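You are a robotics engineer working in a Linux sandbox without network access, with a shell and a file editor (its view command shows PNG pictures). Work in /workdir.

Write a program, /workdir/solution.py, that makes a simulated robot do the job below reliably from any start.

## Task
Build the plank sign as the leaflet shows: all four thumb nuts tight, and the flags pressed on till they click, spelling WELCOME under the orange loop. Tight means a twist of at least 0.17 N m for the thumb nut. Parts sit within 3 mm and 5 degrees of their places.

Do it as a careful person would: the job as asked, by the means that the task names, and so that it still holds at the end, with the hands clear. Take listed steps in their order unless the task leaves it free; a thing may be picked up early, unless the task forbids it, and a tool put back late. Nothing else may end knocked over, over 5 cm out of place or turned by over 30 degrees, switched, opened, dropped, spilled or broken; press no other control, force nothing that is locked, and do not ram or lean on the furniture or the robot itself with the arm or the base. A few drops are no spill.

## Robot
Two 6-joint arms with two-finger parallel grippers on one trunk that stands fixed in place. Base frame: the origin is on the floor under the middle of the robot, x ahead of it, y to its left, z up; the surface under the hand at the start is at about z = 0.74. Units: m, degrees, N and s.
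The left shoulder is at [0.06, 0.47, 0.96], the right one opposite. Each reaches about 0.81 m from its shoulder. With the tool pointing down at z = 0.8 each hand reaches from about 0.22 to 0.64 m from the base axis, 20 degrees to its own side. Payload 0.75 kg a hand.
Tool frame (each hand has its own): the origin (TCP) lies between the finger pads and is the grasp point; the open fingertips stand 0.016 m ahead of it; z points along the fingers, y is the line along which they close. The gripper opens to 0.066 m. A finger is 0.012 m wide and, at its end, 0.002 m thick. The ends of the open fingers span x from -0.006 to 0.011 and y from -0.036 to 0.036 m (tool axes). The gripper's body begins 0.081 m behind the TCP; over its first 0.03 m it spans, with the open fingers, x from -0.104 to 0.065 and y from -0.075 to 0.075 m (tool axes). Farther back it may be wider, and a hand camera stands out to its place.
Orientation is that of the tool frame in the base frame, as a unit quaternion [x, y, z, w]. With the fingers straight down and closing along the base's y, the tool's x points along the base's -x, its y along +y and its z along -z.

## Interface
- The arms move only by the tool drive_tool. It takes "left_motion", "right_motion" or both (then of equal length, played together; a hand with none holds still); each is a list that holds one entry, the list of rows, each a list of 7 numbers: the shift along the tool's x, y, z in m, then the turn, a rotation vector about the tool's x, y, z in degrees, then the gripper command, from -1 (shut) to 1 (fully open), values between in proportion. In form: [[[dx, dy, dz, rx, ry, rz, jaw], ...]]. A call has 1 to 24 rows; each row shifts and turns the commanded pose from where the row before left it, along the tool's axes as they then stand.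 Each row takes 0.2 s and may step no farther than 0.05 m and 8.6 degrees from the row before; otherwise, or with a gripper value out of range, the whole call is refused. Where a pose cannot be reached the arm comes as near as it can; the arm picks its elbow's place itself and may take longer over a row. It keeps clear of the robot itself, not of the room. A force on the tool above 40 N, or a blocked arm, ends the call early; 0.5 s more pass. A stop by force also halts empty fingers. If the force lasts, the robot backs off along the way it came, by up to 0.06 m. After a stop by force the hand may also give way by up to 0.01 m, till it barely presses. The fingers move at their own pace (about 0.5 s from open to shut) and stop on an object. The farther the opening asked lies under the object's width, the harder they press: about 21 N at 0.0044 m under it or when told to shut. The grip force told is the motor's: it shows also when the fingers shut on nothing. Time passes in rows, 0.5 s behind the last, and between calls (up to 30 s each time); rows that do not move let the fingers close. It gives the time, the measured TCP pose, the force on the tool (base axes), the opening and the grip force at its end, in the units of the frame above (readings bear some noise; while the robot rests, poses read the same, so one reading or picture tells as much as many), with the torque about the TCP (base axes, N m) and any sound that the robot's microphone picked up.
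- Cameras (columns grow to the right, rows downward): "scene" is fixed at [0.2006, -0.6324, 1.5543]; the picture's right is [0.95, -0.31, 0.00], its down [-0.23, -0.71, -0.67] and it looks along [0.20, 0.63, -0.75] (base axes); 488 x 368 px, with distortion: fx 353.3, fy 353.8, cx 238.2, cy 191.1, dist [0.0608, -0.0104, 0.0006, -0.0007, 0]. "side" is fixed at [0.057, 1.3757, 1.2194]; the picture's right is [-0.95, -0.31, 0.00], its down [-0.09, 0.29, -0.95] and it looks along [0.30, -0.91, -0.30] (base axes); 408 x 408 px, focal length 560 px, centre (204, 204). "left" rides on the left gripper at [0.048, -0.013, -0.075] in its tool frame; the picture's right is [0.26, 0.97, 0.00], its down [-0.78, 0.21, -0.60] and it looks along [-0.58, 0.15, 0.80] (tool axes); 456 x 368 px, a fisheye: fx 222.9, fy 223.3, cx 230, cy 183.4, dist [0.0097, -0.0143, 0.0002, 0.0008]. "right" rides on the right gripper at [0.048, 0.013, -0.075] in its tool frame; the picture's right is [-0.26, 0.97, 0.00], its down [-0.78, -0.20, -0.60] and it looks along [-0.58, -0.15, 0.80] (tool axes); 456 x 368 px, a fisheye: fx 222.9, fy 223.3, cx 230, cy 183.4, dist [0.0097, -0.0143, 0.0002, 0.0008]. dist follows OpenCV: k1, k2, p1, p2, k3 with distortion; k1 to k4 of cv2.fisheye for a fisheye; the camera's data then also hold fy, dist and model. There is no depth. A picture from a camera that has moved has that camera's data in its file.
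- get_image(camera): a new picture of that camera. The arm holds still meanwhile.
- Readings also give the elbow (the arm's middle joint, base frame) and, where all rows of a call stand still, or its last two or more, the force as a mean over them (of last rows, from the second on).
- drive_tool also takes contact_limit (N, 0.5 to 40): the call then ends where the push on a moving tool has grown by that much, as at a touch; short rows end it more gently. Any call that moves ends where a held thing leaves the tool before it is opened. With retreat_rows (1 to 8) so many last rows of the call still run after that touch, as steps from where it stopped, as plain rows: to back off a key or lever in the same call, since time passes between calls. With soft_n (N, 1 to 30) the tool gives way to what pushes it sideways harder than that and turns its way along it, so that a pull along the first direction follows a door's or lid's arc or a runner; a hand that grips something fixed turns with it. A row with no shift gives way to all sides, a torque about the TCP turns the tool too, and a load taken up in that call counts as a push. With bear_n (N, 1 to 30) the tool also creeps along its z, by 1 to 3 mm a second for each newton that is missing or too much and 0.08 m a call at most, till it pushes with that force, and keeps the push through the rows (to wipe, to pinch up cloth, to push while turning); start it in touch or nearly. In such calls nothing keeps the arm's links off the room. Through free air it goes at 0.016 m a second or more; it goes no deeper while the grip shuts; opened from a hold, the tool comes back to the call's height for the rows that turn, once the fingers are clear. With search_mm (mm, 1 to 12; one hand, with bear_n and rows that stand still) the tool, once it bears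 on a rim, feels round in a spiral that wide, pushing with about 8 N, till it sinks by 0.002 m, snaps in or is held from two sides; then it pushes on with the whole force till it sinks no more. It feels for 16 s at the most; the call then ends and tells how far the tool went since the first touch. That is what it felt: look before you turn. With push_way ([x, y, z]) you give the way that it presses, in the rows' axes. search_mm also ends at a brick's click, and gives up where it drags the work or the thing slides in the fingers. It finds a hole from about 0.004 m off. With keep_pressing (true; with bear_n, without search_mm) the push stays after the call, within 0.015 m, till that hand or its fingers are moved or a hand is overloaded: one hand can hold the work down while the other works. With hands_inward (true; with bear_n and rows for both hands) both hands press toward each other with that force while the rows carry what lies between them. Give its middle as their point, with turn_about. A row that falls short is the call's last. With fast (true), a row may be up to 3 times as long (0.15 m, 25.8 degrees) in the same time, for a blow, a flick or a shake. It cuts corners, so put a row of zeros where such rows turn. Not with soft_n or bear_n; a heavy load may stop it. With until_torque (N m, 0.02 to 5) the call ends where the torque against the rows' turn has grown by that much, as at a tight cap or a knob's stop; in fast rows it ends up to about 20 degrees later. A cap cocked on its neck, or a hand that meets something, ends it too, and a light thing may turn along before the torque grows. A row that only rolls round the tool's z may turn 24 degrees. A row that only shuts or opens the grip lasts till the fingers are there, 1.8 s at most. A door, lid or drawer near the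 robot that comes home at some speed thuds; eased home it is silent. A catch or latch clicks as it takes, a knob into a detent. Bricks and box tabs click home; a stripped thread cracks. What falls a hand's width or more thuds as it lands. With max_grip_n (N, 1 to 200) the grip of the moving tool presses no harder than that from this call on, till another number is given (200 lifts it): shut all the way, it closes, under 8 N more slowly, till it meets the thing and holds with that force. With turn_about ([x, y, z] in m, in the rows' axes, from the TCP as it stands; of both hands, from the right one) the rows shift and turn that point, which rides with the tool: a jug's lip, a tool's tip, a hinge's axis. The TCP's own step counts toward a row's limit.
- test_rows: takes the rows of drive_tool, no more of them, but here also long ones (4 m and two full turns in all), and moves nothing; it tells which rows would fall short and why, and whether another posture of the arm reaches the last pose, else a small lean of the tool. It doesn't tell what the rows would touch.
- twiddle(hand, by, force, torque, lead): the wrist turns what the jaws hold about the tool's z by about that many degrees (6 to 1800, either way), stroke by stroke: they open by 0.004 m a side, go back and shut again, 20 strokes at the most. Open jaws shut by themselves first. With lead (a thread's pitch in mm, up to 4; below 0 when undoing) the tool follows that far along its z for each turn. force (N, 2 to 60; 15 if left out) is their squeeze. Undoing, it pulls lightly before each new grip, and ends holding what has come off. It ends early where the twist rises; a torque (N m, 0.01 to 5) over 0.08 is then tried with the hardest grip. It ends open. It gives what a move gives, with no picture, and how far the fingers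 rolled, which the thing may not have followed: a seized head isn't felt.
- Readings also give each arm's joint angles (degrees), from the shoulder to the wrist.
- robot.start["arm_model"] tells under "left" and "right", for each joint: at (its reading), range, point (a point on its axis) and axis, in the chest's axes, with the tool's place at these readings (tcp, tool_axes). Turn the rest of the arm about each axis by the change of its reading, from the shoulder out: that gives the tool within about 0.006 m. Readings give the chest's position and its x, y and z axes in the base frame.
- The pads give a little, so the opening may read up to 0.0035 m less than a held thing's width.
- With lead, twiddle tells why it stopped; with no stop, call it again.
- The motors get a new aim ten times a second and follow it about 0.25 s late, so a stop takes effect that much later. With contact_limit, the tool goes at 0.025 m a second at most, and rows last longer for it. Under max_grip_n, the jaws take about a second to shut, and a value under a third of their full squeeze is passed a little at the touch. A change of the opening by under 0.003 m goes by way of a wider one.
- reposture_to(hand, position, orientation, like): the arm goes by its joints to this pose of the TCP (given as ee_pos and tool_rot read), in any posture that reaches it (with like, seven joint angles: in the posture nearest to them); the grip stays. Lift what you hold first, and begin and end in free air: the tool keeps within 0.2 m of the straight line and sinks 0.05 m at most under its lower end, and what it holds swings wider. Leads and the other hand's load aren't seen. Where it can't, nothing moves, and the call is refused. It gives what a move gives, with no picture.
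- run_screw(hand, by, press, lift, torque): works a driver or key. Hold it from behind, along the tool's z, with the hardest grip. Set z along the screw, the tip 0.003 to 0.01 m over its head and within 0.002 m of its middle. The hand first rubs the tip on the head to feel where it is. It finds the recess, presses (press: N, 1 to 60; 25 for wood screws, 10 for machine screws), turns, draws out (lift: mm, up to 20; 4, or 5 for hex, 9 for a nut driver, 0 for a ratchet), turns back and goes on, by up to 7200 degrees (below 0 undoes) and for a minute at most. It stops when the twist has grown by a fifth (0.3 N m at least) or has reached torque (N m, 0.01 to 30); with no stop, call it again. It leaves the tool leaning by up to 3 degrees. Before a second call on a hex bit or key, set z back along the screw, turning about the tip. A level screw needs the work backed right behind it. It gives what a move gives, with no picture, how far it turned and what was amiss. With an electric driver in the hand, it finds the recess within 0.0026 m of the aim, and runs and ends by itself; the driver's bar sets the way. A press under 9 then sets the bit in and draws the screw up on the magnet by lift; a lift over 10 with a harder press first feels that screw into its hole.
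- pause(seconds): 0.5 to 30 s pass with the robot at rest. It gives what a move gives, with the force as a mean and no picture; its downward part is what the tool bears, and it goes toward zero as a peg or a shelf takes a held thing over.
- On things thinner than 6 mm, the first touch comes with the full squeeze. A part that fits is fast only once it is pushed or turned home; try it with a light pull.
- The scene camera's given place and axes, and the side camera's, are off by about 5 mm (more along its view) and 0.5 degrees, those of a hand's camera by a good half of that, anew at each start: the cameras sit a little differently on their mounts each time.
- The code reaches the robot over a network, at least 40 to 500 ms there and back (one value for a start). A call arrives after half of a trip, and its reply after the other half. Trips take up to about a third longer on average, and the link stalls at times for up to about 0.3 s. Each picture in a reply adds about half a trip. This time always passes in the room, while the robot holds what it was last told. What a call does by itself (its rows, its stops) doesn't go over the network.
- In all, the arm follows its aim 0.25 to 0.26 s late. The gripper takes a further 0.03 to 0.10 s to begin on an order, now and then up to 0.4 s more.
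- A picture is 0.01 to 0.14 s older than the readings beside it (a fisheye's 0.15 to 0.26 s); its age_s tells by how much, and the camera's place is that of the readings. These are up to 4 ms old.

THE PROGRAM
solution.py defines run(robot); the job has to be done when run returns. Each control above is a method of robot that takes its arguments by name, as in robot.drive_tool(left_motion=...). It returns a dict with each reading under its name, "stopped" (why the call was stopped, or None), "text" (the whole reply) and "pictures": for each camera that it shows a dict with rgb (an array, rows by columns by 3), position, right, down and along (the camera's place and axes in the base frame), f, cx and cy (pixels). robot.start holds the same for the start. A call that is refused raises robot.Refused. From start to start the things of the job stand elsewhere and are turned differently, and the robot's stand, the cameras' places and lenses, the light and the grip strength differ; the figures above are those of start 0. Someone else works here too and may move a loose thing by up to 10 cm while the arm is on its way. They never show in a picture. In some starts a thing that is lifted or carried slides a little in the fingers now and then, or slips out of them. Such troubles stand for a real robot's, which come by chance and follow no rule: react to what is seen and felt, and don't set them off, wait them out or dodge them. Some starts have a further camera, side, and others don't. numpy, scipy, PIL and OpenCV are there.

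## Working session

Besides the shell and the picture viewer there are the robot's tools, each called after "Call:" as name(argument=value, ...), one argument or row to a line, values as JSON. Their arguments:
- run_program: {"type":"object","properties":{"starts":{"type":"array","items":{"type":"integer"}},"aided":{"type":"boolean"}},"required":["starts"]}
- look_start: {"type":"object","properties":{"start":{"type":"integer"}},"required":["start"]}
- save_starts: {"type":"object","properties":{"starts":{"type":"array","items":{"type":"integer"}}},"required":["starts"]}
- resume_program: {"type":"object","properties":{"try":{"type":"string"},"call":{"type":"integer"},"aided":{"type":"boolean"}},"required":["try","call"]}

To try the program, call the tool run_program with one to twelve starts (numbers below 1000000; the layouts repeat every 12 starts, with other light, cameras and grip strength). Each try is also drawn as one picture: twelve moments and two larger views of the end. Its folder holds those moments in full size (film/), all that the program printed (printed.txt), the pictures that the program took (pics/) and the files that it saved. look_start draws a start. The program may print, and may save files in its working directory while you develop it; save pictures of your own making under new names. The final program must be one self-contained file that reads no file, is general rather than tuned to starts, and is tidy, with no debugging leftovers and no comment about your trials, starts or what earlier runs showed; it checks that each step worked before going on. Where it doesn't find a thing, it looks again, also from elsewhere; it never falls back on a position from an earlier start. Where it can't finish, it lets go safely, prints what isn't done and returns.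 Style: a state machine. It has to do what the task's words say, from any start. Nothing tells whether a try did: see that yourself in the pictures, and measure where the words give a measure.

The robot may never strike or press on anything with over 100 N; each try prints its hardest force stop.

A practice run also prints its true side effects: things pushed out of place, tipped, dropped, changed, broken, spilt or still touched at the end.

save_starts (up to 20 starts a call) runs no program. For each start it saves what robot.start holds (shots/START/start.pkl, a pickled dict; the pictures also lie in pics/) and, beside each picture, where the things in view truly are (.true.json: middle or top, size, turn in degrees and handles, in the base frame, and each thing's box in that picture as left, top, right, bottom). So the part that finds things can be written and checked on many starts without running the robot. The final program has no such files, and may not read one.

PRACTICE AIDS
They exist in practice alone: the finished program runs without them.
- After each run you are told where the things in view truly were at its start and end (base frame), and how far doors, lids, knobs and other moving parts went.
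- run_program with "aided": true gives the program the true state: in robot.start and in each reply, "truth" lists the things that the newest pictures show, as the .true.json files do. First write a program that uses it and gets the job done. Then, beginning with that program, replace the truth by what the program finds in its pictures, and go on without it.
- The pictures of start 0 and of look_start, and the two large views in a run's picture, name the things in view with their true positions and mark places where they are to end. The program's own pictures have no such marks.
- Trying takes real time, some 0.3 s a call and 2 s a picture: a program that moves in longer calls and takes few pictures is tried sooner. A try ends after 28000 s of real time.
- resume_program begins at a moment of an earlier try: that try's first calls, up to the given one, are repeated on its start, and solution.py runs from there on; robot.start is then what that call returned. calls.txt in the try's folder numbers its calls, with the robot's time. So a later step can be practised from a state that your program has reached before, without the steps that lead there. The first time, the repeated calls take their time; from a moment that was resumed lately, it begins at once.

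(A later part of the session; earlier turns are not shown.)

Call:
run_program(
  starts=[83,81,88,89,90,91,92,94],
  aided=true,
)

```text
start 83: the program ran to its end; ended at 949 s after 487 calls; force stops 0; side effects: none; picture: runs/044_start83/film.png
truly, at the start (base frame, m): sign backing board middle [0.489, 0.045, 0.758], turned 1.0 degrees; purple plank middle [0.449, 0.268, 0.76], turned 9.0 degrees; black plank middle [0.447, 0.337, 0.764], turned 9.0 degrees; green plank middle [0.459, 0.201, 0.76], turned 9.0 degrees; end strap middle [0.355, 0.385, 0.758], turned -81.0 degrees; end strap middle [0.513, 0.409, 0.758], turned -81.0 degrees; thumb nut middle [0.267, -0.393, 0.746], turned 24.0 degrees; thumb nut middle [0.257, -0.228, 0.746], turned 110.0 degrees; thumb nut middle [0.57, -0.211, 0.75], turned 57.0 degrees; thumb nut middle [0.612, -0.157, 0.746], turned 137.0 degrees; orange letter flag middle [0.545, -0.469, 0.746], turned 45.0 degrees; cream letter flag middle [0.529, -0.317, 0.75], turned 56.0 degrees; purple letter flag middle [0.509, -0.125, 0.746], turned 24.0 degrees; green letter flag middle [0.338, -0.087, 0.746], turned -31.0 degrees; yellow letter flag middle [0.334, -0.451, 0.746], turned 66.0 degrees; pink letter flag middle [0.374, -0.324, 0.75], turned -176.0 degrees
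truly, at the end (base frame, m): sign backing board middle [0.33, -0.031, 0.758], turned 88.0 degrees; purple plank middle [0.308, -0.031, 0.758], turned 88.0 degrees; black plank middle [0.35, -0.024, 0.762], turned 88.0 degrees; green plank middle [0.46, 0.202, 0.76], turned 9.0 degrees; end strap middle [0.355, 0.385, 0.758], turned -81.0 degrees; end strap middle [0.513, 0.409, 0.758], turned -81.0 degrees; thumb nut middle [0.267, -0.393, 0.746], turned 24.0 degrees; thumb nut middle [0.257, -0.228, 0.746], turned 110.0 degrees; thumb nut middle [0.57, -0.211, 0.75], turned 57.0 degrees; thumb nut middle [0.612, -0.157, 0.746], turned 137.0 degrees; orange letter flag middle [0.545, -0.469, 0.746], turned 45.0 degrees; cream letter flag middle [0.53, -0.317, 0.75], turned 56.0 degrees; purple letter flag middle [0.508, -0.167, 0.746], turned 91.0 degrees; green letter flag middle [0.461, -0.247, 0.75], turned -44.0 degrees; yellow letter flag middle [0.334, -0.451, 0.746], turned 66.0 degrees; pink letter flag middle [0.374, -0.325, 0.75], turned -176.0 degrees
setbacks 4 todo 14

start 81: the program ran to its end; ended at 865 s after 436 calls; force stops 0; side effects: none; picture: runs/044_start81/film.png
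truly, at the start (base frame, m): sign backing board middle [0.481, 0.09, 0.758], turned -85.0 degrees; purple plank middle [0.439, 0.405, 0.76], turned -8.0 degrees; black plank middle [0.457, 0.471, 0.764], turned -8.0 degrees; green plank middle [0.429, 0.338, 0.76], turned -8.0 degrees; end strap middle [0.383, 0.545, 0.758], turned -98.0 degrees; end strap middle [0.541, 0.522, 0.758], turned -98.0 degrees; thumb nut middle [0.335, -0.019, 0.746], turned 32.0 degrees; thumb nut middle [0.279, -0.39, 0.746], turned -70.0 degrees; thumb nut middle [0.609, -0.054, 0.746], turned 170.0 degrees; thumb nut middle [0.405, -0.294, 0.75], turned 127.0 degrees; orange letter flag middle [0.572, -0.268, 0.75], turned -3.0 degrees; cream letter flag middle [0.443, -0.205, 0.75], turned 131.0 degrees; purple letter flag middle [0.613, 0.093, 0.746], turned 20.0 degrees; green letter flag middle [0.412, -0.368, 0.746], turned 8.0 degrees; yellow letter flag middle [0.538, -0.206, 0.75], turned -14.0 degrees; pink letter flag middle [0.269, -0.162, 0.746], turned 46.0 degrees
truly, at the end (base frame, m): sign backing board middle [0.372, 0.089, 0.758], turned -89.0 degrees; purple plank middle [0.394, 0.089, 0.758], turned -89.0 degrees; black plank middle [0.35, 0.08, 0.769], turned -90.0 degrees; green plank middle [0.429, 0.338, 0.76], turned -8.0 degrees; end strap middle [0.383, 0.545, 0.758], turned -98.0 degrees; end strap middle [0.541, 0.522, 0.758], turned -98.0 degrees; thumb nut middle [0.382, -0.128, 0.75], turned 36.0 degrees; thumb nut middle [0.279, -0.39, 0.746], turned -70.0 degrees; thumb nut middle [0.609, -0.054, 0.746], turned 170.0 degrees; thumb nut middle [0.405, -0.294, 0.75], turned 127.0 degrees; orange letter flag middle [0.572, -0.268, 0.75],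 turned -3.0 degrees; cream letter flag middle [0.443, -0.205, 0.75], turned 131.0 degrees; purple letter flag middle [0.613, 0.093, 0.746], turned 20.0 degrees; green letter flag middle [0.412, -0.368, 0.746], turned 8.0 degrees; yellow letter flag middle [0.538, -0.206, 0.75], turned -14.0 degrees; pink letter flag middle [0.269, -0.162, 0.746], turned 46.0 degrees
setbacks 4 todo 15

start 88: the program ran to its end; ended at 839 s after 378 calls; force stops 0; side effects: none; picture: runs/044_start88/film.png
truly, at the start (base frame, m): sign backing board middle [0.545, 0.061, 0.758], turned -101.0 degrees; purple plank middle [0.497, 0.353, 0.76], turned 2.0 degrees; black plank middle [0.499, 0.566, 0.751], turned -166.0 degrees; green plank middle [0.499, 0.285, 0.76], turned 2.0 degrees; end strap middle [0.419, 0.481, 0.758], turned -88.0 degrees; end strap middle [0.579, 0.485, 0.758], turned -88.0 degrees; thumb nut middle [0.352, -0.419, 0.746], turned 176.0 degrees; thumb nut middle [0.635, -0.209, 0.75], turned -5.0 degrees; thumb nut middle [0.326, -0.361, 0.746], turned 51.0 degrees; thumb nut middle [0.368, -0.003, 0.746], turned 154.0 degrees; orange letter flag middle [0.58, -0.26, 0.75], turned -98.0 degrees; cream letter flag middle [0.467, -0.233, 0.75], turned -151.0 degrees; purple letter flag middle [0.617, -0.329, 0.75], turned 151.0 degrees; green letter flag middle [0.324, -0.093, 0.746], turned 130.0 degrees; yellow letter flag middle [0.378, -0.251, 0.75], turned 126.0 degrees; pink letter flag middle [0.49, -0.338, 0.75], turned -52.0 degrees
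truly, at the end (base frame, m): sign backing board middle [0.385, 0.044, 0.758], turned -90.0 degrees; purple plank middle [0.406, 0.045, 0.758], turned 90.0 degrees; black plank middle [0.499, 0.566, 0.751], turned -166.0 degrees; green plank middle [0.499, 0.285, 0.76], turned 2.0 degrees; end strap middle [0.419, 0.481, 0.758], turned -88.0 degrees; end strap middle [0.579, 0.485, 0.758], turned -88.0 degrees; thumb nut middle [0.352, -0.419, 0.746], turned 176.0 degrees; thumb nut middle [0.635, -0.209, 0.75], turned -5.0 degrees; thumb nut middle [0.326, -0.361, 0.746], turned 51.0 degrees; thumb nut middle [0.314, -0.173, 0.746], turned 145.0 degrees; orange letter flag middle [0.58, -0.26, 0.75], turned -98.0 degrees; cream letter flag middle [0.467, -0.233, 0.75], turned -151.0 degrees; purple letter flag middle [0.617, -0.329, 0.75], turned 151.0 degrees; green letter flag middle [0.397, -0.193, 0.75], turned 124.0 degrees; yellow letter flag middle [0.378, -0.251, 0.75], turned 126.0 degrees; pink letter flag middle [0.49, -0.338, 0.75], turned -52.0 degrees
setbacks 4 todo 15

start 89: the program ran to its end; ended at 982 s after 509 calls; force stops 0; side effects: none; picture: runs/044_start89/film.png
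truly, at the start (base frame, m): sign backing board middle [0.481, 0.051, 0.758], turned 43.0 degrees; purple plank middle [0.473, 0.361, 0.76], turned 5.0 degrees; black plank middle [0.475, 0.43, 0.764], turned 5.0 degrees; green plank middle [0.479, 0.293, 0.76], turned 5.0 degrees; end strap middle [0.386, 0.483, 0.758], turned -85.0 degrees; end strap middle [0.545, 0.499, 0.758], turned -85.0 degrees; thumb nut middle [0.375, -0.347, 0.75], turned -66.0 degrees; thumb nut middle [0.556, -0.319, 0.75], turned -139.0 degrees; thumb nut middle [0.317, -0.22, 0.75], turned -58.0 degrees; thumb nut middle [0.397, -0.184, 0.75], turned 9.0 degrees; orange letter flag middle [0.446, -0.464, 0.746], turned -48.0 degrees; cream letter flag middle [0.45, -0.341, 0.75], turned -168.0 degrees; purple letter flag middle [0.468, -0.185, 0.75], turned 10.0 degrees; green letter flag middle [0.264, -0.157, 0.746], turned -154.0 degrees; yellow letter flag middle [0.483, -0.277, 0.75], turned -93.0 degrees; pink letter flag middle [0.304, -0.395, 0.746], turned -104.0 degrees
truly, at the end (base frame, m): sign backing board middle [0.35, 0.049, 0.758], turned 89.0 degrees; purple plank middle [0.328, 0.051, 0.758], turned 89.0 degrees; black plank middle [0.371, 0.058, 0.762], turned 89.0 degrees; green plank middle [0.412, 0.049, 0.758], turned 89.0 degrees; end strap middle [0.372, 0.192, 0.764], turned -91.0 degrees; end strap middle [0.367, -0.094, 0.764], turned 88.0 degrees; thumb nut middle [0.375, -0.347, 0.75], turned -66.0 degrees; thumb nut middle [0.556, -0.319, 0.75], turned -139.0 degrees; thumb nut middle [0.317, -0.22, 0.75], turned -58.0 degrees; thumb nut middle [0.409, -0.095, 0.773], turned -105.0 degrees; orange letter flag middle [0.446, -0.464, 0.746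], turned -48.0 degrees; cream letter flag middle [0.45, -0.341, 0.75], turned -168.0 degrees; purple letter flag middle [0.468, -0.185, 0.75], turned 10.0 degrees; green letter flag middle [0.264, -0.157, 0.746], turned -154.0 degrees; yellow letter flag middle [0.483, -0.277, 0.75], turned -94.0 degrees; pink letter flag middle [0.304, -0.395, 0.746], turned -104.0 degrees
setbacks 1 todo 10

start 90: the program ran to its end; ended at 1126 s after 531 calls; force stops 0; side effects: none; picture: runs/044_start90/film.png
truly, at the start (base frame, m): sign backing board middle [0.498, 0.109, 0.758], turned -91.0 degrees; purple plank middle [0.449, 0.406, 0.76], turned -5.0 degrees; black plank middle [0.463, 0.473, 0.764], turned -5.0 degrees; green plank middle [0.443, 0.338, 0.76], turned -5.0 degrees; end strap middle [0.384, 0.542, 0.758], turned -95.0 degrees; end strap middle [0.544, 0.529, 0.758], turned -95.0 degrees; thumb nut middle [0.386, -0.062, 0.746], turned 180.0 degrees; thumb nut middle [0.267, -0.364, 0.746], turned -16.0 degrees; thumb nut middle [0.348, 0.097, 0.746], turned 151.0 degrees; thumb nut middle [0.308, -0.053, 0.746], turned -70.0 degrees; orange letter flag middle [0.456, -0.26, 0.75], turned -63.0 degrees; cream letter flag middle [0.353, -0.153, 0.75], turned -86.0 degrees; purple letter flag middle [0.5, -0.189, 0.75], turned 145.0 degrees; green letter flag middle [0.387, -0.247, 0.75], turned 26.0 degrees; yellow letter flag middle [0.638, -0.089, 0.746], turned -44.0 degrees; pink letter flag middle [0.425, -0.398, 0.746], turned -29.0 degrees
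truly, at the end (base frame, m): sign backing board middle [0.387, 0.101, 0.758], turned -88.0 degrees; purple plank middle [0.409, 0.102, 0.758], turned 92.0 degrees; black plank middle [0.367, 0.091, 0.762], turned -88.0 degrees; green plank middle [0.325, 0.099, 0.758], turned 92.0 degrees; end strap middle [0.373, -0.042, 0.764], turned 92.0 degrees; end strap middle [0.362, 0.244, 0.764], turned -88.0 degrees; thumb nut middle [0.325, 0.116, 0.768], turned -67.0 degrees; thumb nut middle [0.267, -0.364, 0.746], turned -16.0 degrees; thumb nut middle [0.455, -0.143, 0.75], turned 153.0 degrees; thumb nut middle [0.414, -0.166, 0.75], turned -70.0 degrees; orange letter flag middle [0.456, -0.26, 0.75], turned -63.0 degrees; cream letter flag middle [0.353, -0.153, 0.75], turned -86.0 degrees; purple letter flag middle [0.5, -0.189, 0.75], turned 145.0 degrees; green letter flag middle [0.387, -0.247, 0.75], turned 26.0 degrees; yellow letter flag middle [0.638, -0.089, 0.746], turned -44.0 degrees; pink letter flag middle [0.425, -0.398, 0.746], turned -29.0 degrees
setbacks 4 todo 11

start 91: the program ran to its end; ended at 977 s after 516 calls; force stops 0; side effects: we low is still touched; picture: runs/044_start91/film.png
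truly, at the start (base frame, m): sign backing board middle [0.495, 0.194, 0.758], turned -179.0 degrees; purple plank middle [0.43, 0.409, 0.76], turned 2.0 degrees; black plank middle [0.436, 0.478, 0.764], turned 2.0 degrees; green plank middle [0.432, 0.341, 0.76], turned 2.0 degrees; end strap middle [0.351, 0.537, 0.758], turned -88.0 degrees; end strap middle [0.51, 0.542, 0.758], turned -88.0 degrees; thumb nut middle [0.634, -0.086, 0.746], turned 24.0 degrees; thumb nut middle [0.382, -0.057, 0.746], turned -37.0 degrees; thumb nut middle [0.603, -0.037, 0.746], turned 153.0 degrees; thumb nut middle [0.412, -0.348, 0.746], turned 179.0 degrees; orange letter flag middle [0.483, 0.063, 0.746], turned 158.0 degrees; cream letter flag middle [0.285, -0.009, 0.746], turned 164.0 degrees; purple letter flag middle [0.457, -0.035, 0.746], turned -74.0 degrees; green letter flag middle [0.364, 0.065, 0.746], turned 172.0 degrees; yellow letter flag middle [0.27, -0.351, 0.746], turned -24.0 degrees; pink letter flag middle [0.379, -0.418, 0.746], turned -129.0 degrees
truly, at the end (base frame, m): sign backing board middle [0.388, 0.086, 0.758], turned -91.0 degrees; purple plank middle [0.41, 0.085, 0.758], turned 89.0 degrees; black plank middle [0.368, 0.077, 0.762], turned -91.0 degrees; green plank middle [0.431, 0.343, 0.76], turned 2.0 degrees; end strap middle [0.351, 0.537, 0.758], turned -88.0 degrees; end strap middle [0.51, 0.542, 0.758], turned -88.0 degrees; thumb nut middle [0.634, -0.086, 0.746], turned 24.0 degrees; thumb nut middle [0.412, -0.164, 0.75], turned -81.0 degrees; thumb nut middle [0.603, -0.037, 0.746], turned 153.0 degrees; thumb nut middle [0.412, -0.348, 0.746], turned 179.0 degrees; orange letter flag middle [0.517, -0.167,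 0.75], turned 46.0 degrees; cream letter flag middle [0.378, -0.2, 0.75], turned 134.0 degrees; purple letter flag middle [0.453, -0.145, 0.75], turned -44.0 degrees; green letter flag middle [0.366, -0.137, 0.75], turned 136.0 degrees; yellow letter flag middle [0.27, -0.351, 0.746], turned -24.0 degrees; pink letter flag middle [0.379, -0.418, 0.746], turned -129.0 degrees
setbacks 3 todo 14

start 92: the program ran to its end; ended at 1007 s after 469 calls; force stops 0; side effects: none; picture: runs/044_start92/film.png
truly, at the start (base frame, m): sign backing board middle [0.484, 0.006, 0.758], turned -170.0 degrees; purple plank middle [0.429, 0.3, 0.76], turned -1.0 degrees; black plank middle [0.439, 0.368, 0.764], turned -1.0 degrees; green plank middle [0.427, 0.232, 0.76], turned -1.0 degrees; end strap middle [0.356, 0.432, 0.758], turned -91.0 degrees; end strap middle [0.516, 0.428, 0.758], turned -91.0 degrees; thumb nut middle [0.508, -0.256, 0.75], turned 45.0 degrees; thumb nut middle [0.544, -0.393, 0.75], turned 179.0 degrees; thumb nut middle [0.324, -0.232, 0.75], turned 150.0 degrees; thumb nut middle [0.477, -0.159, 0.746], turned 128.0 degrees; orange letter flag middle [0.356, -0.51, 0.746], turned -76.0 degrees; cream letter flag middle [0.441, -0.444, 0.746], turned 134.0 degrees; purple letter flag middle [0.699, -0.272, 0.746], turned -173.0 degrees; green letter flag middle [0.286, -0.469, 0.746], turned -146.0 degrees; yellow letter flag middle [0.279, -0.13, 0.746], turned -159.0 degrees; pink letter flag middle [0.383, -0.262, 0.75], turned 142.0 degrees
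truly, at the end (base frame, m): sign backing board middle [0.349, 0.022, 0.758], turned -88.0 degrees; purple plank middle [0.371, 0.023, 0.758], turned 92.0 degrees; black plank middle [0.329, 0.013, 0.762], turned -88.0 degrees; green plank middle [0.287, 0.02, 0.758], turned 92.0 degrees; end strap middle [0.333, -0.122, 0.764], turned 92.0 degrees; end strap middle [0.324, 0.163, 0.764], turned -88.0 degrees; thumb nut middle [0.508, -0.256, 0.75], turned 45.0 degrees; thumb nut middle [0.544, -0.393, 0.75], turned 179.0 degrees; thumb nut middle [0.324, -0.232, 0.75], turned 150.0 degrees; thumb nut middle [0.476, -0.16, 0.746], turned 128.0 degrees; orange letter flag middle [0.356, -0.51, 0.746], turned -76.0 degrees; cream letter flag middle [0.441, -0.444, 0.746], turned 134.0 degrees; purple letter flag middle [0.699, -0.272, 0.746], turned -173.0 degrees; green letter flag middle [0.286, -0.469, 0.746], turned -146.0 degrees; yellow letter flag middle [0.339, -0.302, 0.75], turned -171.0 degrees; pink letter flag middle [0.383, -0.262, 0.75], turned 142.0 degrees
setbacks 3 todo 11

start 94: the program ran to its end; ended at 1066 s after 495 calls; force stops 0; side effects: we strap is still touched; picture: runs/044_start94/film.png
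truly, at the start (base frame, m): sign backing board middle [0.481, 0.034, 0.758], turned -87.0 degrees; purple plank middle [0.47, 0.326, 0.76], turned 4.0 degrees; black plank middle [0.473, 0.395, 0.764], turned 4.0 degrees; green plank middle [0.475, 0.259, 0.76], turned 4.0 degrees; end strap middle [0.385, 0.45, 0.758], turned -86.0 degrees; end strap middle [0.545, 0.463, 0.758], turned -86.0 degrees; thumb nut middle [0.285, 0.081, 0.746], turned 135.0 degrees; thumb nut middle [0.275, -0.153, 0.746], turned -79.0 degrees; thumb nut middle [0.393, -0.322, 0.75], turned -35.0 degrees; thumb nut middle [0.452, -0.32, 0.75], turned -29.0 degrees; orange letter flag middle [0.624, -0.155, 0.746], turned 23.0 degrees; cream letter flag middle [0.645, -0.256, 0.746], turned -25.0 degrees; purple letter flag middle [0.63, -0.087, 0.746], turned 141.0 degrees; green letter flag middle [0.298, -0.475, 0.746], turned 8.0 degrees; yellow letter flag middle [0.346, 0.009, 0.746], turned -12.0 degrees; pink letter flag middle [0.339, -0.167, 0.746], turned -90.0 degrees
truly, at the end (base frame, m): sign backing board middle [0.345, 0.029, 0.758], turned -91.0 degrees; purple plank middle [0.367, 0.029, 0.758], turned -91.0 degrees; black plank middle [0.324, 0.021, 0.762], turned -91.0 degrees; green plank middle [0.283, 0.03, 0.758], turned 89.0 degrees; end strap middle [0.323, -0.114, 0.772], turned 90.0 degrees; end strap middle [0.327, 0.172, 0.764], turned -91.0 degrees; thumb nut middle [0.288, 0.236, 0.746], turned -176.0 degrees; thumb nut middle [0.319, -0.284, 0.75], turned -109.0 degrees; thumb nut middle [0.393, -0.322, 0.75], turned -35.0 degrees; thumb nut middle [0.452, -0.32, 0.75], turned -29.0 degrees; orange letter flag middle [0.624, -0.155, 0.746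], turned 23.0 degrees; cream letter flag middle [0.645, -0.256, 0.746], turned -25.0 degrees; purple letter flag middle [0.63, -0.087, 0.746], turned 141.0 degrees; green letter flag middle [0.298, -0.475, 0.746], turned 8.0 degrees; yellow letter flag middle [0.398, -0.249, 0.75], turned -42.0 degrees; pink letter flag middle [0.339, -0.244, 0.75], turned -132.0 degrees
setbacks 2 todo 12
```

```bash
cd /workdir; ls runs | tail -20; cat v/conf.json; wc -l src/*; for d in runs/044_*; do echo "== $d"; grep -nE '^[a-z_]+: ' $d/out.txt | head -30; done
```

```text
041_start75
042_start75
043_start78
043_start79
043_start80
043_start81
043_start82
043_start83
043_start84
043_start85
043_start86
043_start87
044_start81
044_start83
044_start88
044_start89
044_start90
044_start91
044_start92
044_start94
{"setbacks":14,"wall":1000,"left":10,"drop":{"plank":0.5,"nut":0.9}}
   333 src/arm.py
    92 src/calib.py
    85 src/cam.py
   123 src/drag.py
   134 src/find.py
   356 src/fit.py
     6 src/head.txt
   588 src/job.py
   117 src/kin.py
   203 src/plan.py
   128 src/scene.py
    58 src/shapes.py
   126 src/x.py
    19 src/xc.py
  2368 total
== runs/044_start81
7:fetch: the E is not where it was
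45:present: practice drop in row 15 of 24
68:done: purple plank
89:thread: stopped in row 22 (left hand): the held thing left the tool; the commanded pose is now the measured one
110:push: the black plank does not go home
== runs/044_start83
14:fetch: the C is not where it was
66:present: practice drop in row 18 of 22
97:done: purple plank
104:present: practice drop in row 19 of 22
133:done: black plank
141:present: practice drop in row 4 of 22
== runs/044_start88
37:present: practice drop in row 19 of 23
45:verify: the purple plank is not in its place
53:verify: the purple plank is not in its place
65:verify: the purple plank is not in its place
94:done: purple plank
== runs/044_start89
42:done: purple plank
62:done: black plank
82:done: green plank
106:done: strap
124:done: strap
131:present: practice drop in row 3 of 24
262:done: nut
== runs/044_start90
61:done: purple plank
74:present: practice drop in row 15 of 24
97:done: black plank
104:present: practice drop in row 4 of 24
127:done: green plank
145:done: strap
163:done: strap
170:relay: practice drop in row 12 of 18
180:present: practice drop in row 16 of 24
== runs/044_start91
72:present: practice drop in row 9 of 23
101:done: purple plank
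109:relay: stopped in row 10 (left hand): the held thing left the tool; the commanded pose is now the measured one
151:done: black plank
158:present: practice drop in row 3 of 23
== runs/044_start92
38:present: practice drop in row 6 of 24
65:done: purple plank
87:done: black plank
94:present: practice drop in row 8 of 24
119:done: green plank
137:done: strap
161:done: strap
168:relay: practice drop in row 5 of 20
== runs/044_start94
52:present: practice drop in row 15 of 22
81:done: purple plank
88:present: practice drop in row 9 of 24
117:done: black plank
143:done: green plank
166:done: strap
```

```bash
cd /workdir; cat src/job.py
```

```text
SURVEY = {'left': [(0.33, 0.05, -20, -15), (0.42, 0.06, -30, 20), (0.46, 0.17, -30, -10), (0.40, 0.20, 70, -15),
                   (0.50, 0.36, 0, 10), (0.50, 0.60, 0, 10), (0.44, 0.60, 0, -15), (0.33, 0.60, 0, -15),
                   (0.44, 0.38, -90, -15), (0.33, 0.33, 0, -15)],
          'right': [(0.33, -0.05, 20, -15), (0.40, -0.04, 30, 20), (0.45, -0.15, 25, -10), (0.40, -0.20, -70, -15),
                    (0.50, -0.17, 10, 20), (0.50, -0.40, 0, 20), (0.46, -0.42, 0, -10), (0.33, -0.42, 0, -15),
                    (0.42, -0.30, 90, -15), (0.33, -0.24, 0, -15)]}
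SURVEY_HEIGHT = TABLE + 0.18
SLACK, MOST_PULLS, MOST_CHOICES, MOST_SETBACKS = 16 * MM, 12, 24, 20
STROKE, FREE_STROKES, MOST_STROKES = 163 * DEG, 5, 16
SNUG, FIRM, TIGHT = 0.22, 0.26, 0.40
HOLD_DOWN = 18

Fitting = namedtuple('Fitting', 'hover on bottom sweep yaw leeway in_hand on_seat')
PLANK_FITTING = Fitting((27 * MM, 35 * MM), 19 * MM, 12 * MM, 4 * MM, 1.2 * DEG, (0.45, 0.45, 1, 0.4, 0.4, 0.13),
                        (1.5, 0.5, 0.7, 1, 6, 1), (0.3, 0.3, 0.05, 0.2, 0.03, 0.08))
FITTINGS = {PLANK: PLANK_FITTING,
            ARROW: PLANK_FITTING._replace(hover=(18 * MM, 24 * MM), on=10.8 * MM, bottom=7.5 * MM),
            STRAP: Fitting((19 * MM, 19 * MM), 11.5 * MM, 7 * MM, 3 * MM, 1.5 * DEG, (0.45, 0.45, 1, 0.5, 0.5, 0.4),
                           (1.5, 0.5, 0.7, 1, 6, 1), (0.3, 0.3, 0.05, 0.2, 0.2, 0.3)),
            NUT: Fitting((14 * MM, 14 * MM), 9 * MM, 2.5 * MM, 2.5 * MM, 0, (0.4, 0.4, 1, 0.4, 0.4, 4),
                         (1.5, 0.5, 0.7, 0.3, 0.3, 0.01), (0.3, 0.3, 0.05, 0.2, 0.2, 0.01)),
            FLAG: Fitting((12 * MM, 12 * MM), 6 * MM, 2 * MM, 2.5 * MM, 0, (0.45, 0.45, 1, 0.5, 0.5, 0.8),
                          (1.5, 0.5, 0.7, 1, 2, 1.5), (0.3, 0.3, 0.05, 0.2, 0.2, 2))}


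class Builder:
    """The state machine. Each state is a method that does its step, checks it and returns the next state."""

    def __init__(self, robot):
        self.robot = robot
        self.arms = [Arm(robot, side) for side in ('left', 'right')]
        self.arms[0].partner, self.arms[1].partner = self.arms[::-1]
        self.scene = Scene()
        self.planner = Planner(self.scene, self.arms)
        self.todo, self.missed = list(LEAFLET), []
        self.calibrated = self.lacking = self.inspected = False
        self.setbacks = self.pulls = self.choices = self.pushes = self.strokes = self.firm_steps = self.clicks = self.idle = 0
        self.way = self.transfer = self.arm = self.part = self.seat = self.origin = self.watch = self.bias = None

    def step(self, state):
        try:
            return state()
        except (Trouble, self.robot.Refused, np.linalg.LinAlgError) as trouble:
            print(f'{state.__name__}: {trouble}')
            self.setbacks += 1
            if state in (self.drag, self.fetch, self.topple, self.relay, self.turn_over, self.present, self.thread):
                self.planner.failures.append((self.arm, self.arm.target))
            if state == self.fetch:
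                self.missed.append(self.origin)
            return self.recover if self.setbacks < MOST_SETBACKS + 2 else self.report

    # Seeing

    def look(self, arm, thing, watcher=None, extra=(), steady=False):
        """Takes a picture and fits a thing to it, together with what sits on it and what the hand holds.

        Steady, the hand has hardly moved since the last look, so that the thing's height and slant still hold.
        """
        views = [arm.picture()]
        if watcher:
            views.append(watcher.picture())
            views[1].spread = UNITS * ((2, 2, 1.5, 0.2, 0.2, 0.2) if self.watch else (4, 4, 3, 0.4, 0.4, 0.5))
            views[1].reckoned = self.watch.tool if self.watch else views[1].reckoned
            self.watch = views[1]
        group = [thing] + (self.scene.mounted if thing is self.scene.board else []) + list(extra)
        fitted = group + [arm.held] * bool(arm.held)
        others = [each for each in self.scene.things if each not in fitted] + arm.bodies
        if steady:
            thing.expect(thing.local, (3, 3, 0.6, 0.15, 0.15, 1))
        else:
            thing.expect_resting((6, 6, 2, 0.35, 0.35, {BOARD: 1.5, NUT: 0.01, FLAG: 4}.get(thing.shape, 2)))
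        if track(views, group, fitted, others) < 0.65:
            raise Trouble(f'the {thing.name} is not where it was')
        return views[0]

    def gaps(self, steady=False):
        """How far the held part's two ends are from their places on the board."""
        part = self.part
        watcher = self.arm.partner if part.shape in (PLANK, ARROW) else None
        view = self.look(self.arm, self.scene.board, watcher, steady=steady)
        ends = lift((part.shape.holes or [(0, 0)])[0] * np.array([[1], [-1]]))
        return apply(inv(self.scene.board.T) @ part.seen_in(view), ends) - apply(self.seat, ends)

    # Moving

    def grasp(self, arm, thing, grasp):
        """Brings the fingers round a thing, looking on the way down, and shuts them.

        Gives the thing's pose in the hand, or None for a nut that lies the other way up than was thought.
        """
        def above(height):
            return stance(thing.T) @ flat(0, 0, height) @ grasp.T

        upturned = thing.upturned
        arm.partner.park()
        arm.aim_jaws(OPENING)
        arm.travel(above(HOVER))
        self.look(arm, thing)
        arm.aim_jaws(grasp.opening)
        for _ in range(3):
            arm.settle(above(grasp.depth + 6 * MM))
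            self.look(arm, thing)
            if np.linalg.norm((above(0) - arm.tool)[:2, 3]) < 2.5 * MM:
                break
        if thing.upturned != upturned:
            return None
        arm.settle(above(0), (1, 1, 1, 0.5, 0.5, 0.5), 4 * MM)
        in_hand = inv(arm.tool) @ thing.T
        self.shut(arm, thing, grasp.width)
        return in_hand

    @staticmethod
    def shut(arm, thing, width):
        arm.grip(0)
        if not width - 4.5 * MM < arm.width < width + 8 * MM:
            raise Trouble(f'the fingers missed the {thing.name}')

    def hover(self, *heights):
        """The tool's pose that holds the part over its seat with its two ends at these heights."""
        holes = self.part.shape.holes
        slant = (heights[0] - heights[-1]) / (holes[-1][0] - holes[0][0]) if len(holes) > 1 else 0
        over = self.scene.board.T @ pose(None, lift(self.bias, np.mean(heights))) @ self.seat @ pose(rotation([0, slant, 0]))
        return over @ inv(self.part.local)

    def centre(self, heights):
        """Brings the held part's holes over their posts. A strap hides the studs, so it is aimed from beside them."""
        arm, leeway = self.arm, FITTINGS[self.part.shape].leeway
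        beside = -22 * MM * np.sign(self.seat[0, 3]) * (self.part.shape is STRAP)
        arm.move(pose(None, beside * self.scene.board.T[:3, 0]) @ self.hover(*heights + 3 * MM), 4 * MM)
        self.gaps()
        if beside:
            return arm.settle(self.hover(*heights), leeway, 6 * MM)
        for _ in range(4):
            arm.creep(self.hover(*heights), leeway)
            gaps = self.gaps(True)
            aside = np.linalg.norm(gaps[:, :2] - self.bias, axis=1)
            if aside.max() < 1.2 * MM and np.abs(gaps[:, 2] - heights).max() < 2.5 * MM:
                break

    def hold_down(self):
        """The other hand presses on its end of the sign, so that the board does not turn with the nut."""
        holder, board = self.arm.partner, self.scene.board

        def tips(height):
            spots = apply(board.T, [(x, y, PLANK.height + height) for x in (-0.085, 0.085) for y in (-ROW, ROW)])
            spot = spots[np.linalg.norm(spots - holder.shoulder, axis=1).argmin()]
            return pose(rotation([-15 * DEG * holder.outward, 0, 0]), spot) @ fingertips_at((0, 0, 0), 0, 0)

        holder.aim_jaws(2 * MM)
        holder.travel(tips(HOVER))
        self.look(holder, board)
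        holder.settle(tips(4 * MM), (2, 2, 2, 1, 1, 2))
        if not holder.bear_down(HOLD_DOWN, 0.03):
            raise Trouble('the hand that holds the board down finds no rest')

    def set_down(self, place):
        """Lowers the held part onto a place; tells whether it got there."""
        arm, part = self.arm, self.part
        arm.travel(raised(place, 10 * MM) @ inv(part.local))
        arm.settle(raised(place, 0.5 * MM) @ inv(part.local), step=3 * MM)
        return (part.T - place)[2, 3] < 6 * MM

    def let_go(self):
        """Opens the fingers; the part is then a loose one where the hand had it."""
        arm, part = self.arm, self.part
        if arm.held:
            part.local, part.parent, arm.held = part.T, None, None
        arm.grip(min(self.transfer.grasp.opening, arm.width + 13 * MM))

    def expect_on_seat(self, height, spread):
        self.part.parent = self.scene.board
        self.part.expect(raised(self.seat, height), (*spread, 0.5, 0.3, 10 * FITTINGS[self.part.shape].on_seat[5]))

    def regrip(self, pad):
        """Opens round the nut, turns the hand back and shuts it with the stud's axis at this x; gives the nut's height."""
        arm, nut, board = self.arm, self.part, self.scene.board

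        def on_axis(depth):
            tips = (board.T @ raised(self.seat, 0.7 * height - depth))[:3, 3]
            return fingertips_at(tips, heading(arm.tool) / DEG, 0, pad)

        arm.resume(True)
        arm.grip(0.037)
        self.expect_on_seat(np.clip((nut.local - self.seat)[2, 3] - 0.7 * MM, 0, 6 * MM), (0.3, 0.3, 1))
        self.look(arm, board, extra=[nut])
        if nut.match < 0.4 or np.linalg.norm((nut.local - self.seat)[:2, 3]) > 2.5 * MM:
            raise Trouble('the nut is not on its stud')
        height = np.clip((nut.local - self.seat)[2, 3] - 1 * MM, 0, 5 * MM)
        arm.creep(on_axis(7 * MM), (2, 2, 2.5, 1, 1, 5))
        arm.roll_to(-STROKE)
        self.idle = arm.wound_up
        arm.creep(on_axis(8.2 * MM), (0.9, 0.9, 1.3, 0.7, 0.7, 5))
        self.shut(arm, nut, 2 * NUT.radius)
        return height

    def turn(self, angle, aside):
        """Turns the nut on with the hand leaning down and aside; gives the twist by the wrist's lag and by its reading."""
        arm = self.arm
        arm.roll_to(min(arm.rolled + angle, STROKE), lift(aside[:2], -2 * MM))
        return 0.7 * (arm.wound_up - self.idle) + 0.3 * arm.twist

    def holds_well(self, least_match=0.6):
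        wide = self.arm.width > self.transfer.grasp.width - 4.5 * MM
        return wide and self.part.support > 5 and self.part.match > least_match

    # States

    def survey(self):
        """Takes pictures of the whole table, each time from slightly other places, and finds what is still needed."""
        views, names = [], [name for name, _ in self.todo]
        x_shift, y_shift = ring(0.02, 5)[self.setbacks % 5] * (self.setbacks > 0)
        for arm in self.arms:
            arm.partner.park()
            arm.aim_jaws(OPENING)
            if arm.adrift:
                arm.anchor()
            for x, y, yaw, pitch in SURVEY[arm.side]:
                T = down((x + x_shift, y + y_shift, SURVEY_HEIGHT), yaw, pitch)
                if arm.posture(T) is not None:
                    arm.move(T, 0.045)
                    views.append(arm.picture())
                    views[-1].spread = WANDER
        if not self.calibrated:
            for arm in self.arms:
                arm.mount = pose(None, mount_shift([view for view in views if view.arm is arm])) @ arm.nominal_mount
            align_pictures(self.arms, views)
        for arm in self.arms:
            arm.wood = table_tint([view for view in views if view.arm is arm])
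        self.scene.find(views, names)
        for reaches in ((16, 10, 6), (6, 4, 3)):
            for part in self.scene.loose:
                if part.match < 0.75 and part.shape not in LONG:
                    part.local = part.expected
            unknown = {} if self.calibrated else dict.fromkeys(self.arms, CALIBRATION)
            for arm, errors in adjust(views, self.scene.things + [self.scene.tray], reaches, shared=unknown).items():
                arm.errors = arm.errors + errors
            for view in views:
                view.reckon()
        self.scene.sift(names)
        self.calibrated, self.way = True, None
        self.lacking = len(self.scene.loose) < len(names) and not self.lacking
        if self.lacking:
            raise Trouble('not all parts are to be seen')
        return self.choose

    def choose(self):
        """Picks what to do next for the first step of the leaflet that is not done."""
        if not self.todo:
            return self.report if self.inspected else self.inspect
        scene, (name, seat) = self.scene, self.todo[0]
        parts = [part for part in scene.loose if part.name == name]
        if not parts:
            raise Trouble(f'the {name} is not to be seen')
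        self.choices += 1
        if self.choices % MOST_CHOICES == 0:
            raise Trouble(f'there is no headway with the {name}')
        for part in parts:
            if part.upturned:
                return self.begin(self.planner.turning(part))
            if part.shape is NUT and part.match < 0.8 and any(part.distance(T[:3, 3]) < 0 for T in self.missed):
                return self.begin(self.planner.toppling(part))
        target = Thing(name, SHAPES[name], scene.board.T @ seat)
        nearest = min(parts, key=lambda part: target.distance(part.corners).min())
        finish = self.planner.on_seat(nearest, seat)
        blocked = not np.isfinite(finish.cost)
        if scene.is_threaded(nearest, seat) and not blocked:
            self.begin(finish)
            return self.return_to_nut if nearest.shape is NUT else self.verify
        for part in scene.loose:
            leans = part.shape not in LONG and stance(part.T)[2, 2] < 0.999
            in_the_way = part is not nearest and target.distance(part.corners).min() < 0.025 * blocked
            if (leans or in_the_way) and not any(scene.is_threaded(part, place) for _, place in self.todo):
                transfer = self.planner.aside(part, shunned=[scene.board])
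                if transfer:
                    return self.begin(transfer)
        slack = 5 * MM if blocked else SLACK * (4 if target.shape is FLAG else 2 if scene.mounted else 1)
        if self.pulls < MOST_PULLS and Bench(self.planner).astray > slack:
            return self.make_way
        if target.distance(nearest.corners).min() < 0.025:
            parts = [nearest]
        return self.begin(self.planner.to_seat(parts, seat))

    def begin(self, transfer):
        if not transfer or not np.isfinite(transfer.cost):
            raise Trouble(f'no hand has a way to go on with the {self.todo[0][0]}')
        self.transfer, self.arm, self.part = transfer, transfer.arm, transfer.part
        self.seat = inv(self.scene.board.T) @ transfer.place
        self.origin, self.watch, self.bias, self.clicks = self.part.T, None, np.zeros(2), self.arm.clicks
        self.pushes = self.strokes = 0
        return self.topple if transfer.purpose == TOPPLE else self.fetch

    def make_way(self):
        """Plans the board's way to where the hands reach it, and takes a part out of that way if one lies in it."""
        bench = Bench(self.planner)
        if not self.way or bench.apart(bench.state, self.way[0].path[0]) > SLACK:
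            self.way = bench.plan()
        path = np.vstack([pull.path for pull in self.way])
        swept = [Thing('board', shape, flat(x, y, TABLE, turn / DEG)) for x, y, turn in path for shape in (BOARD, HANGER)]
        for part, met in zip(*bench.in_the_way(path)):
            transfer = met and self.planner.aside(part, shunned=swept)
            if transfer:
                return self.begin(transfer)
        return self.drag

    def drag(self):
        """Draws the board along by one of its studs."""
        pull, board = self.way.pop(0), self.scene.board
        arm, grasp = pull.arm, Bench(self.planner).grasp(pull)
        self.arm, self.pulls = arm, self.pulls + 1
        self.grasp(arm, board, grasp)
        height, joints = board.T[2, 3], [arm.goal]
        path = trail(np.r_[board.T[:2, 3], heading(board.T)][None], pull.stud, turned_by(pull.path[-1], pull.stud))
        for x, y, turn in path[1:, 0]:
            joints += arm.line(flat(x, y, height, turn / DEG) @ grasp.T, 5 * MM, joints[-1])
        arm.follow(joints[1:])
        board.local = arm.tool @ inv(grasp.T)
        arm.ease()
        arm.grip(grasp.opening)
        arm.follow(arm.way_up(CLEAR + 0.04))
        self.look(arm, board)
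        return self.choose

    def fetch(self):
        """Takes up a part."""
        arm, part, grasp = self.arm, self.part, self.transfer.grasp
        in_hand = self.grasp(arm, part, grasp)
        if in_hand is None:
            return self.choose
        self.origin = part.T
        offset = difference(in_hand, inv(grasp.T)) * [1, 0, 1, 0, part.shape is not NUT, 0]
        part.parent, arm.held = arm, part
        part.expect(shifted(inv(grasp.T), offset), FITTINGS[part.shape].in_hand)
        return {MOUNT: self.present, RELAY: self.relay, TURN_OVER: self.turn_over}[self.transfer.purpose]

    def topple(self):
        """Strokes the shut fingertips across a nut that cannot be taken, as it may stand on its rim."""
        arm, start = self.arm, self.transfer.place
        self.missed = []
        arm.partner.park()
        arm.aim_jaws(0)
        arm.travel(raised(start, 0.02) @ self.transfer.grasp.T)
        arm.settle(start @ self.transfer.grasp.T)
        arm.shift(1.5 * lift((self.part.T - start)[:2, 3]), 3 * MM)
        return self.recover

    def relay(self):
        """Lays the part down on a free spot, to be taken anew."""
        if not self.set_down(self.transfer.place):
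            self.arm.ease()
            self.arm.shift(0.03 * UP)
            raise Trouble(f'something lies where the {self.part.name} was to go')
        self.let_go()
        self.part.lay(self.transfer.place)
        return self.choose

    def turn_over(self):
        """Swings a nut that lies upside down onto its rim and, with a new grip, on onto its collar."""
        arm, nut, grasp = self.arm, self.part, self.transfer.grasp
        foot, yaw = self.origin[:3, 3] - UP * NUT.height, heading(self.origin @ grasp.T) / DEG

        def swing(first, last, height):
            path = [arm.goal]
            for T in fingertips_at(foot + UP * 0.03, yaw, np.linspace(first, last, 5)):
                path += arm.line(T, 8 * MM, path[-1])
            arm.follow(path[1:])
            arm.settle(fingertips_at(foot + UP * (height + 5 * MM), yaw, last), (1, 1, 1, 1, 1, 1), 5 * MM)
            arm.shift(-5 * MM * UP, 2 * MM)

        swing(min(TILTS), max(TILTS) + 5, 10.5 * MM)
        self.let_go()
        swing(max(TILTS) + 5, min(TILTS), 9.5 * MM)
        self.shut(arm, nut, grasp.width)
        swing(min(TILTS), max(TILTS), 8.5 * MM)
        arm.grip(grasp.opening)
        nut.upturned = False
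        nut.lay(level(self.origin))
        return self.choose

    def present(self):
        """Carries the part over its seat; the other hand's camera comes to watch a plank's far end.

        The W has the colour of the strap beside its seat, so it stops over the black plank to be looked at.
        """
        arm, part, board = self.arm, self.part, self.scene.board
        above = self.hover(CLEAR + 0.004 - (board.T @ self.seat)[2, 3] + part.shape.height)
        short = pose(None, 0.045 * board.T[:3, 0]) @ above
        arm.travel(short if part.name == 'W' and arm.posture(short) is not None else above)
        if part.shape in (PLANK, ARROW):
            watcher, to_camera = arm.partner, unit(arm.tool[:3, 0] * [1, 1, 0])
            spot = part.T[:3, 3] + 0.245 * to_camera + [0.015, 0, 0]
            watcher.aim_jaws(3 * MM)
            watcher.travel(down(lift(spot[:2], TABLE + 0.11)))
        if part.shape is NUT:
            self.hold_down()
        part.expect(part.local, np.array(FITTINGS[part.shape].in_hand) * [2, 1, 2, 1, 1, 1])
        self.gaps()
        if not self.holds_well(0.25 if part.shape is NUT else 0.6):
            raise Trouble(f'the {part.name} does not sit in the hand as it should')
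        return self.thread

    def thread(self):
        """Works the part's holes onto their posts; a small part that keeps drifting off is aimed a little the other way.

        A nut that sits high may rest on the stud's tip, so it counts as on only if a further try leaves it centred too.
        """
        arm, part, fitting, drifts, seemed_on = self.arm, self.part, FITTINGS[self.part.shape], [], False
        heights = above = np.array(fitting.hover[::-1 if part.local[0, 0] > 0 else 1])
        for _ in range(7):
            part.expect(part.local, fitting.in_hand)
            self.centre(heights)
            if not self.holds_well(0.5):
                break
            arm.wiggle(self.hover(fitting.bottom), POSTS[part.shape] - fitting.bottom, fitting.sweep, fitting.yaw,
                       1.7 * MM if part.shape in LONG else 0.8 * MM)
            if part.shape is FLAG and arm.clicks > self.clicks:
                return self.press
            part.expect(part.local, np.array(fitting.in_hand) * [1, 1, 2, 1, 1, 1])
            gaps = self.gaps(True)
            if not self.holds_well():
                break
            low, aside = gaps[:, 2] < fitting.on, np.linalg.norm(gaps[:, :2], axis=1)
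            caught = low & (aside < 4 * MM)
            seems_on = caught.all() and aside.max() < {NUT: 2 * MM, FLAG: 2.5 * MM}.get(part.shape, np.inf)
            if seems_on and (seemed_on or part.shape is not NUT or gaps[0, 2] < fitting.on - 2 * MM):
                return {NUT: self.start_nut, FLAG: self.press}.get(part.shape, self.release)
            seemed_on = seems_on
            if caught.any() and part.shape in (PLANK, ARROW):
                heights = np.where(caught, fitting.bottom, POSTS[part.shape] + 4 * MM)
            else:
                heights = gaps[:, 2] - 1.5 * MM if caught.all() else above
            drifts.append(gaps[0, :2])
            if part.shape not in LONG and len(drifts) > 1 and not caught.any():
                self.bias = np.clip(-0.6 * np.mean(drifts, axis=0), -1.2 * MM, 1.2 * MM)
        arm.ease()
        arm.move(self.hover(POSTS[part.shape] + 0.012), 3 * MM)
        raise Trouble(f'the {part.name} does not go on')

    def release(self):
        """Lets a plank or a strap slide home on its posts."""
        self.let_go()
        return self.verify

    def press(self):
        """Presses the held flag onto its peg."""
        if self.arm.clicks == self.clicks:
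            self.arm.bear_down(20, 0.02)
        self.let_go()
        self.arm.ease()
        return self.verify

    def push(self):
        """Presses a part that stands proud of its seat home with the shut fingertips."""
        arm, part = self.arm, self.part
        self.pushes += 1
        if self.pushes > 3:
            raise Trouble(f'the {part.name} does not go home')
        top = level(part.T) @ flat(0, 12 * MM * (part.shape is ARROW), 0)
        tips = top @ pose(self.transfer.grasp.T[:3, :3]) @ pose(None, (-PAD, 0, -TIP))
        arm.grip(0)
        arm.settle(raised(tips, 4 * MM), (0.7, 0.7, 1, 1, 1, 2))
        arm.bear_down(20 + 4 * self.pushes if part.shape is FLAG else 12, 0.03)
        arm.ease()
        return self.verify

    def return_to_nut(self):
        """Takes hold of a nut that sits on its stud, where it may be anywhere on its way down."""
        self.part.lay(flat(*self.part.T[:3, 3], heading(self.transfer.place) / DEG))
        if self.grasp(self.arm, self.part, self.transfer.grasp) is None:
            return self.choose
        self.hold_down()
        self.strokes = FREE_STROKES
        return self.start_nut

    def start_nut(self):
        """From now on the nut belongs to the board."""
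        self.part.local, self.part.parent = inv(self.scene.board.T) @ self.part.T, self.scene.board
        self.arm.held, self.origin = None, self.scene.board.T @ self.seat
        return self.run_down

    def run_down(self):
        """Turns the nut stroke by stroke, and in smaller steps near the strap, till the twist rises.

        The board tends to wander, so the hand leans back to where the stud stood at first.
        """
        while self.strokes < MOST_STROKES:
            self.strokes += 1
            steps = 4 if self.regrip(1.5 * MM) > 0.5 * MM and self.strokes <= FREE_STROKES else 26
            back = np.clip((self.origin - self.scene.board.T @ self.seat)[:3, 3] / 2, -2 * MM, 2 * MM)
            if any(self.turn(2 * STROKE / steps, back) > SNUG for _ in range(steps)):
                return self.tighten
        raise Trouble('the nut does not get tight')

    def tighten(self):
        """Takes the nut in the middle of the pads, keeps it there, and turns it in small steps till the twist is reached."""
        arm, middle = self.arm, np.array([PAD, 0, TIP])
        self.regrip(PAD)
        axis = apply(arm.tool, middle)
        for _ in range(14):
            twist = self.turn(4 * DEG, np.clip(2 * (axis - apply(arm.tool, middle)), -4 * MM, 4 * MM))
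            self.firm_steps += twist > FIRM
            if twist > TIGHT or self.firm_steps > 7:
                self.firm_steps = 0
                self.let_go()
                arm.ease()
                return self.verify
            if arm.width < 20 * MM:
                break
        return self.run_down

    def verify(self):
        """Looks whether the part that was let go sits in its place."""
        arm, part, board = self.arm, self.part, self.scene.board
        if self.watch is None:
            arm.partner.park()
        above = raised(board.T @ self.seat, HOVER) @ self.transfer.grasp.T
        arm.follow(arm.way_up(above[2, 3] - 0.015))
        arm.aim_jaws(OPENING)
        arm.travel(above)
        part.parent = board
        part.expect(self.seat, FITTINGS[part.shape].on_seat)
        self.look(arm, board, self.watch and self.watch.arm, [part])
        if part.match < 0.8:
            self.expect_on_seat(1 * MM, (1.5, 1.5, 3))
            self.look(arm, board, self.watch and self.watch.arm, [part])
        off = difference(part.local, self.seat)
        if part.match < 0.4 or np.linalg.norm(off[:2]) > 3 * MM or abs(off[5]) > 5 * DEG:
            raise Trouble(f'the {part.name} is not in its place')
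        if part.shape is NUT and off[2] > 3 * MM:
            raise Trouble('the nut is not down on the strap')
        silent = part.shape is FLAG and arm.clicks == self.clicks and self.pushes < 2
        if silent or off[2] > 3 * MM:
            return self.push
        self.scene.mount(part, self.seat, FITTINGS[part.shape].on_seat)
        print('done:', self.todo.pop(0)[0])
        self.pulls, self.choices, self.way = 0, 0, None
        return self.choose

    def recover(self):
        """Puts back what the hand carries, or lets go of what rests on something, and takes the hands away."""
        for arm in sorted(self.arms, key=lambda arm: bool(arm.held)):
            arm.resume()
            part = arm.held
            if part:
                height = (inv(self.scene.board.T) @ part.T - self.seat)[2, 3]
                carried = height > POSTS[part.shape] + 3 * MM and arm.width > self.transfer.grasp.width - 5 * MM
                try:
                    if carried:
                        self.set_down(self.origin)
                    self.let_go()
                finally:
                    arm.held = None
            arm.grip(min(arm.width + 13 * MM, OPENING))
            arm.park()
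        return self.survey if self.todo and self.setbacks < MOST_SETBACKS else self.report

    def inspect(self):
        """A last look along the flags; one that has come off is put on again, and all are pressed if one has popped."""
        self.inspected, scene = True, self.scene
        flags = [part for part in scene.mounted if part.shape is FLAG]
        flags.sort(key=lambda flag: flag.local[0, 3])
        popped = sum(arm.clicks for arm in self.arms) < len(flags)
        for group in (flags[:4], flags[4:]):
            transfer = self.planner.on_seat(group[1], group[1].expected)
            arm = transfer.arm
            arm.partner.park()
            arm.aim_jaws(OPENING)
            arm.travel(raised(transfer.place, HOVER) @ transfer.grasp.T)
            self.look(arm, scene.board)
            for flag in group:
                if popped or flag.support > 15 and flag.match < 0.4:
                    scene.mounted.remove(flag)
                    self.todo.append((flag.name, flag.expected))
        return self.survey if self.todo else self.report

    def report(self):
        for arm in self.arms:
            try:
                arm.park()
            except (Trouble, self.robot.Refused) as trouble:
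                print(f'the {arm.side} hand is not clear: {trouble}')
        print('not done: ' + ', '.join(name for name, _ in self.todo) if self.todo else 'the sign is built')


def run(robot):
    builder = Builder(robot)
    state = builder.survey
    while state:
        state = builder.step(state)
```

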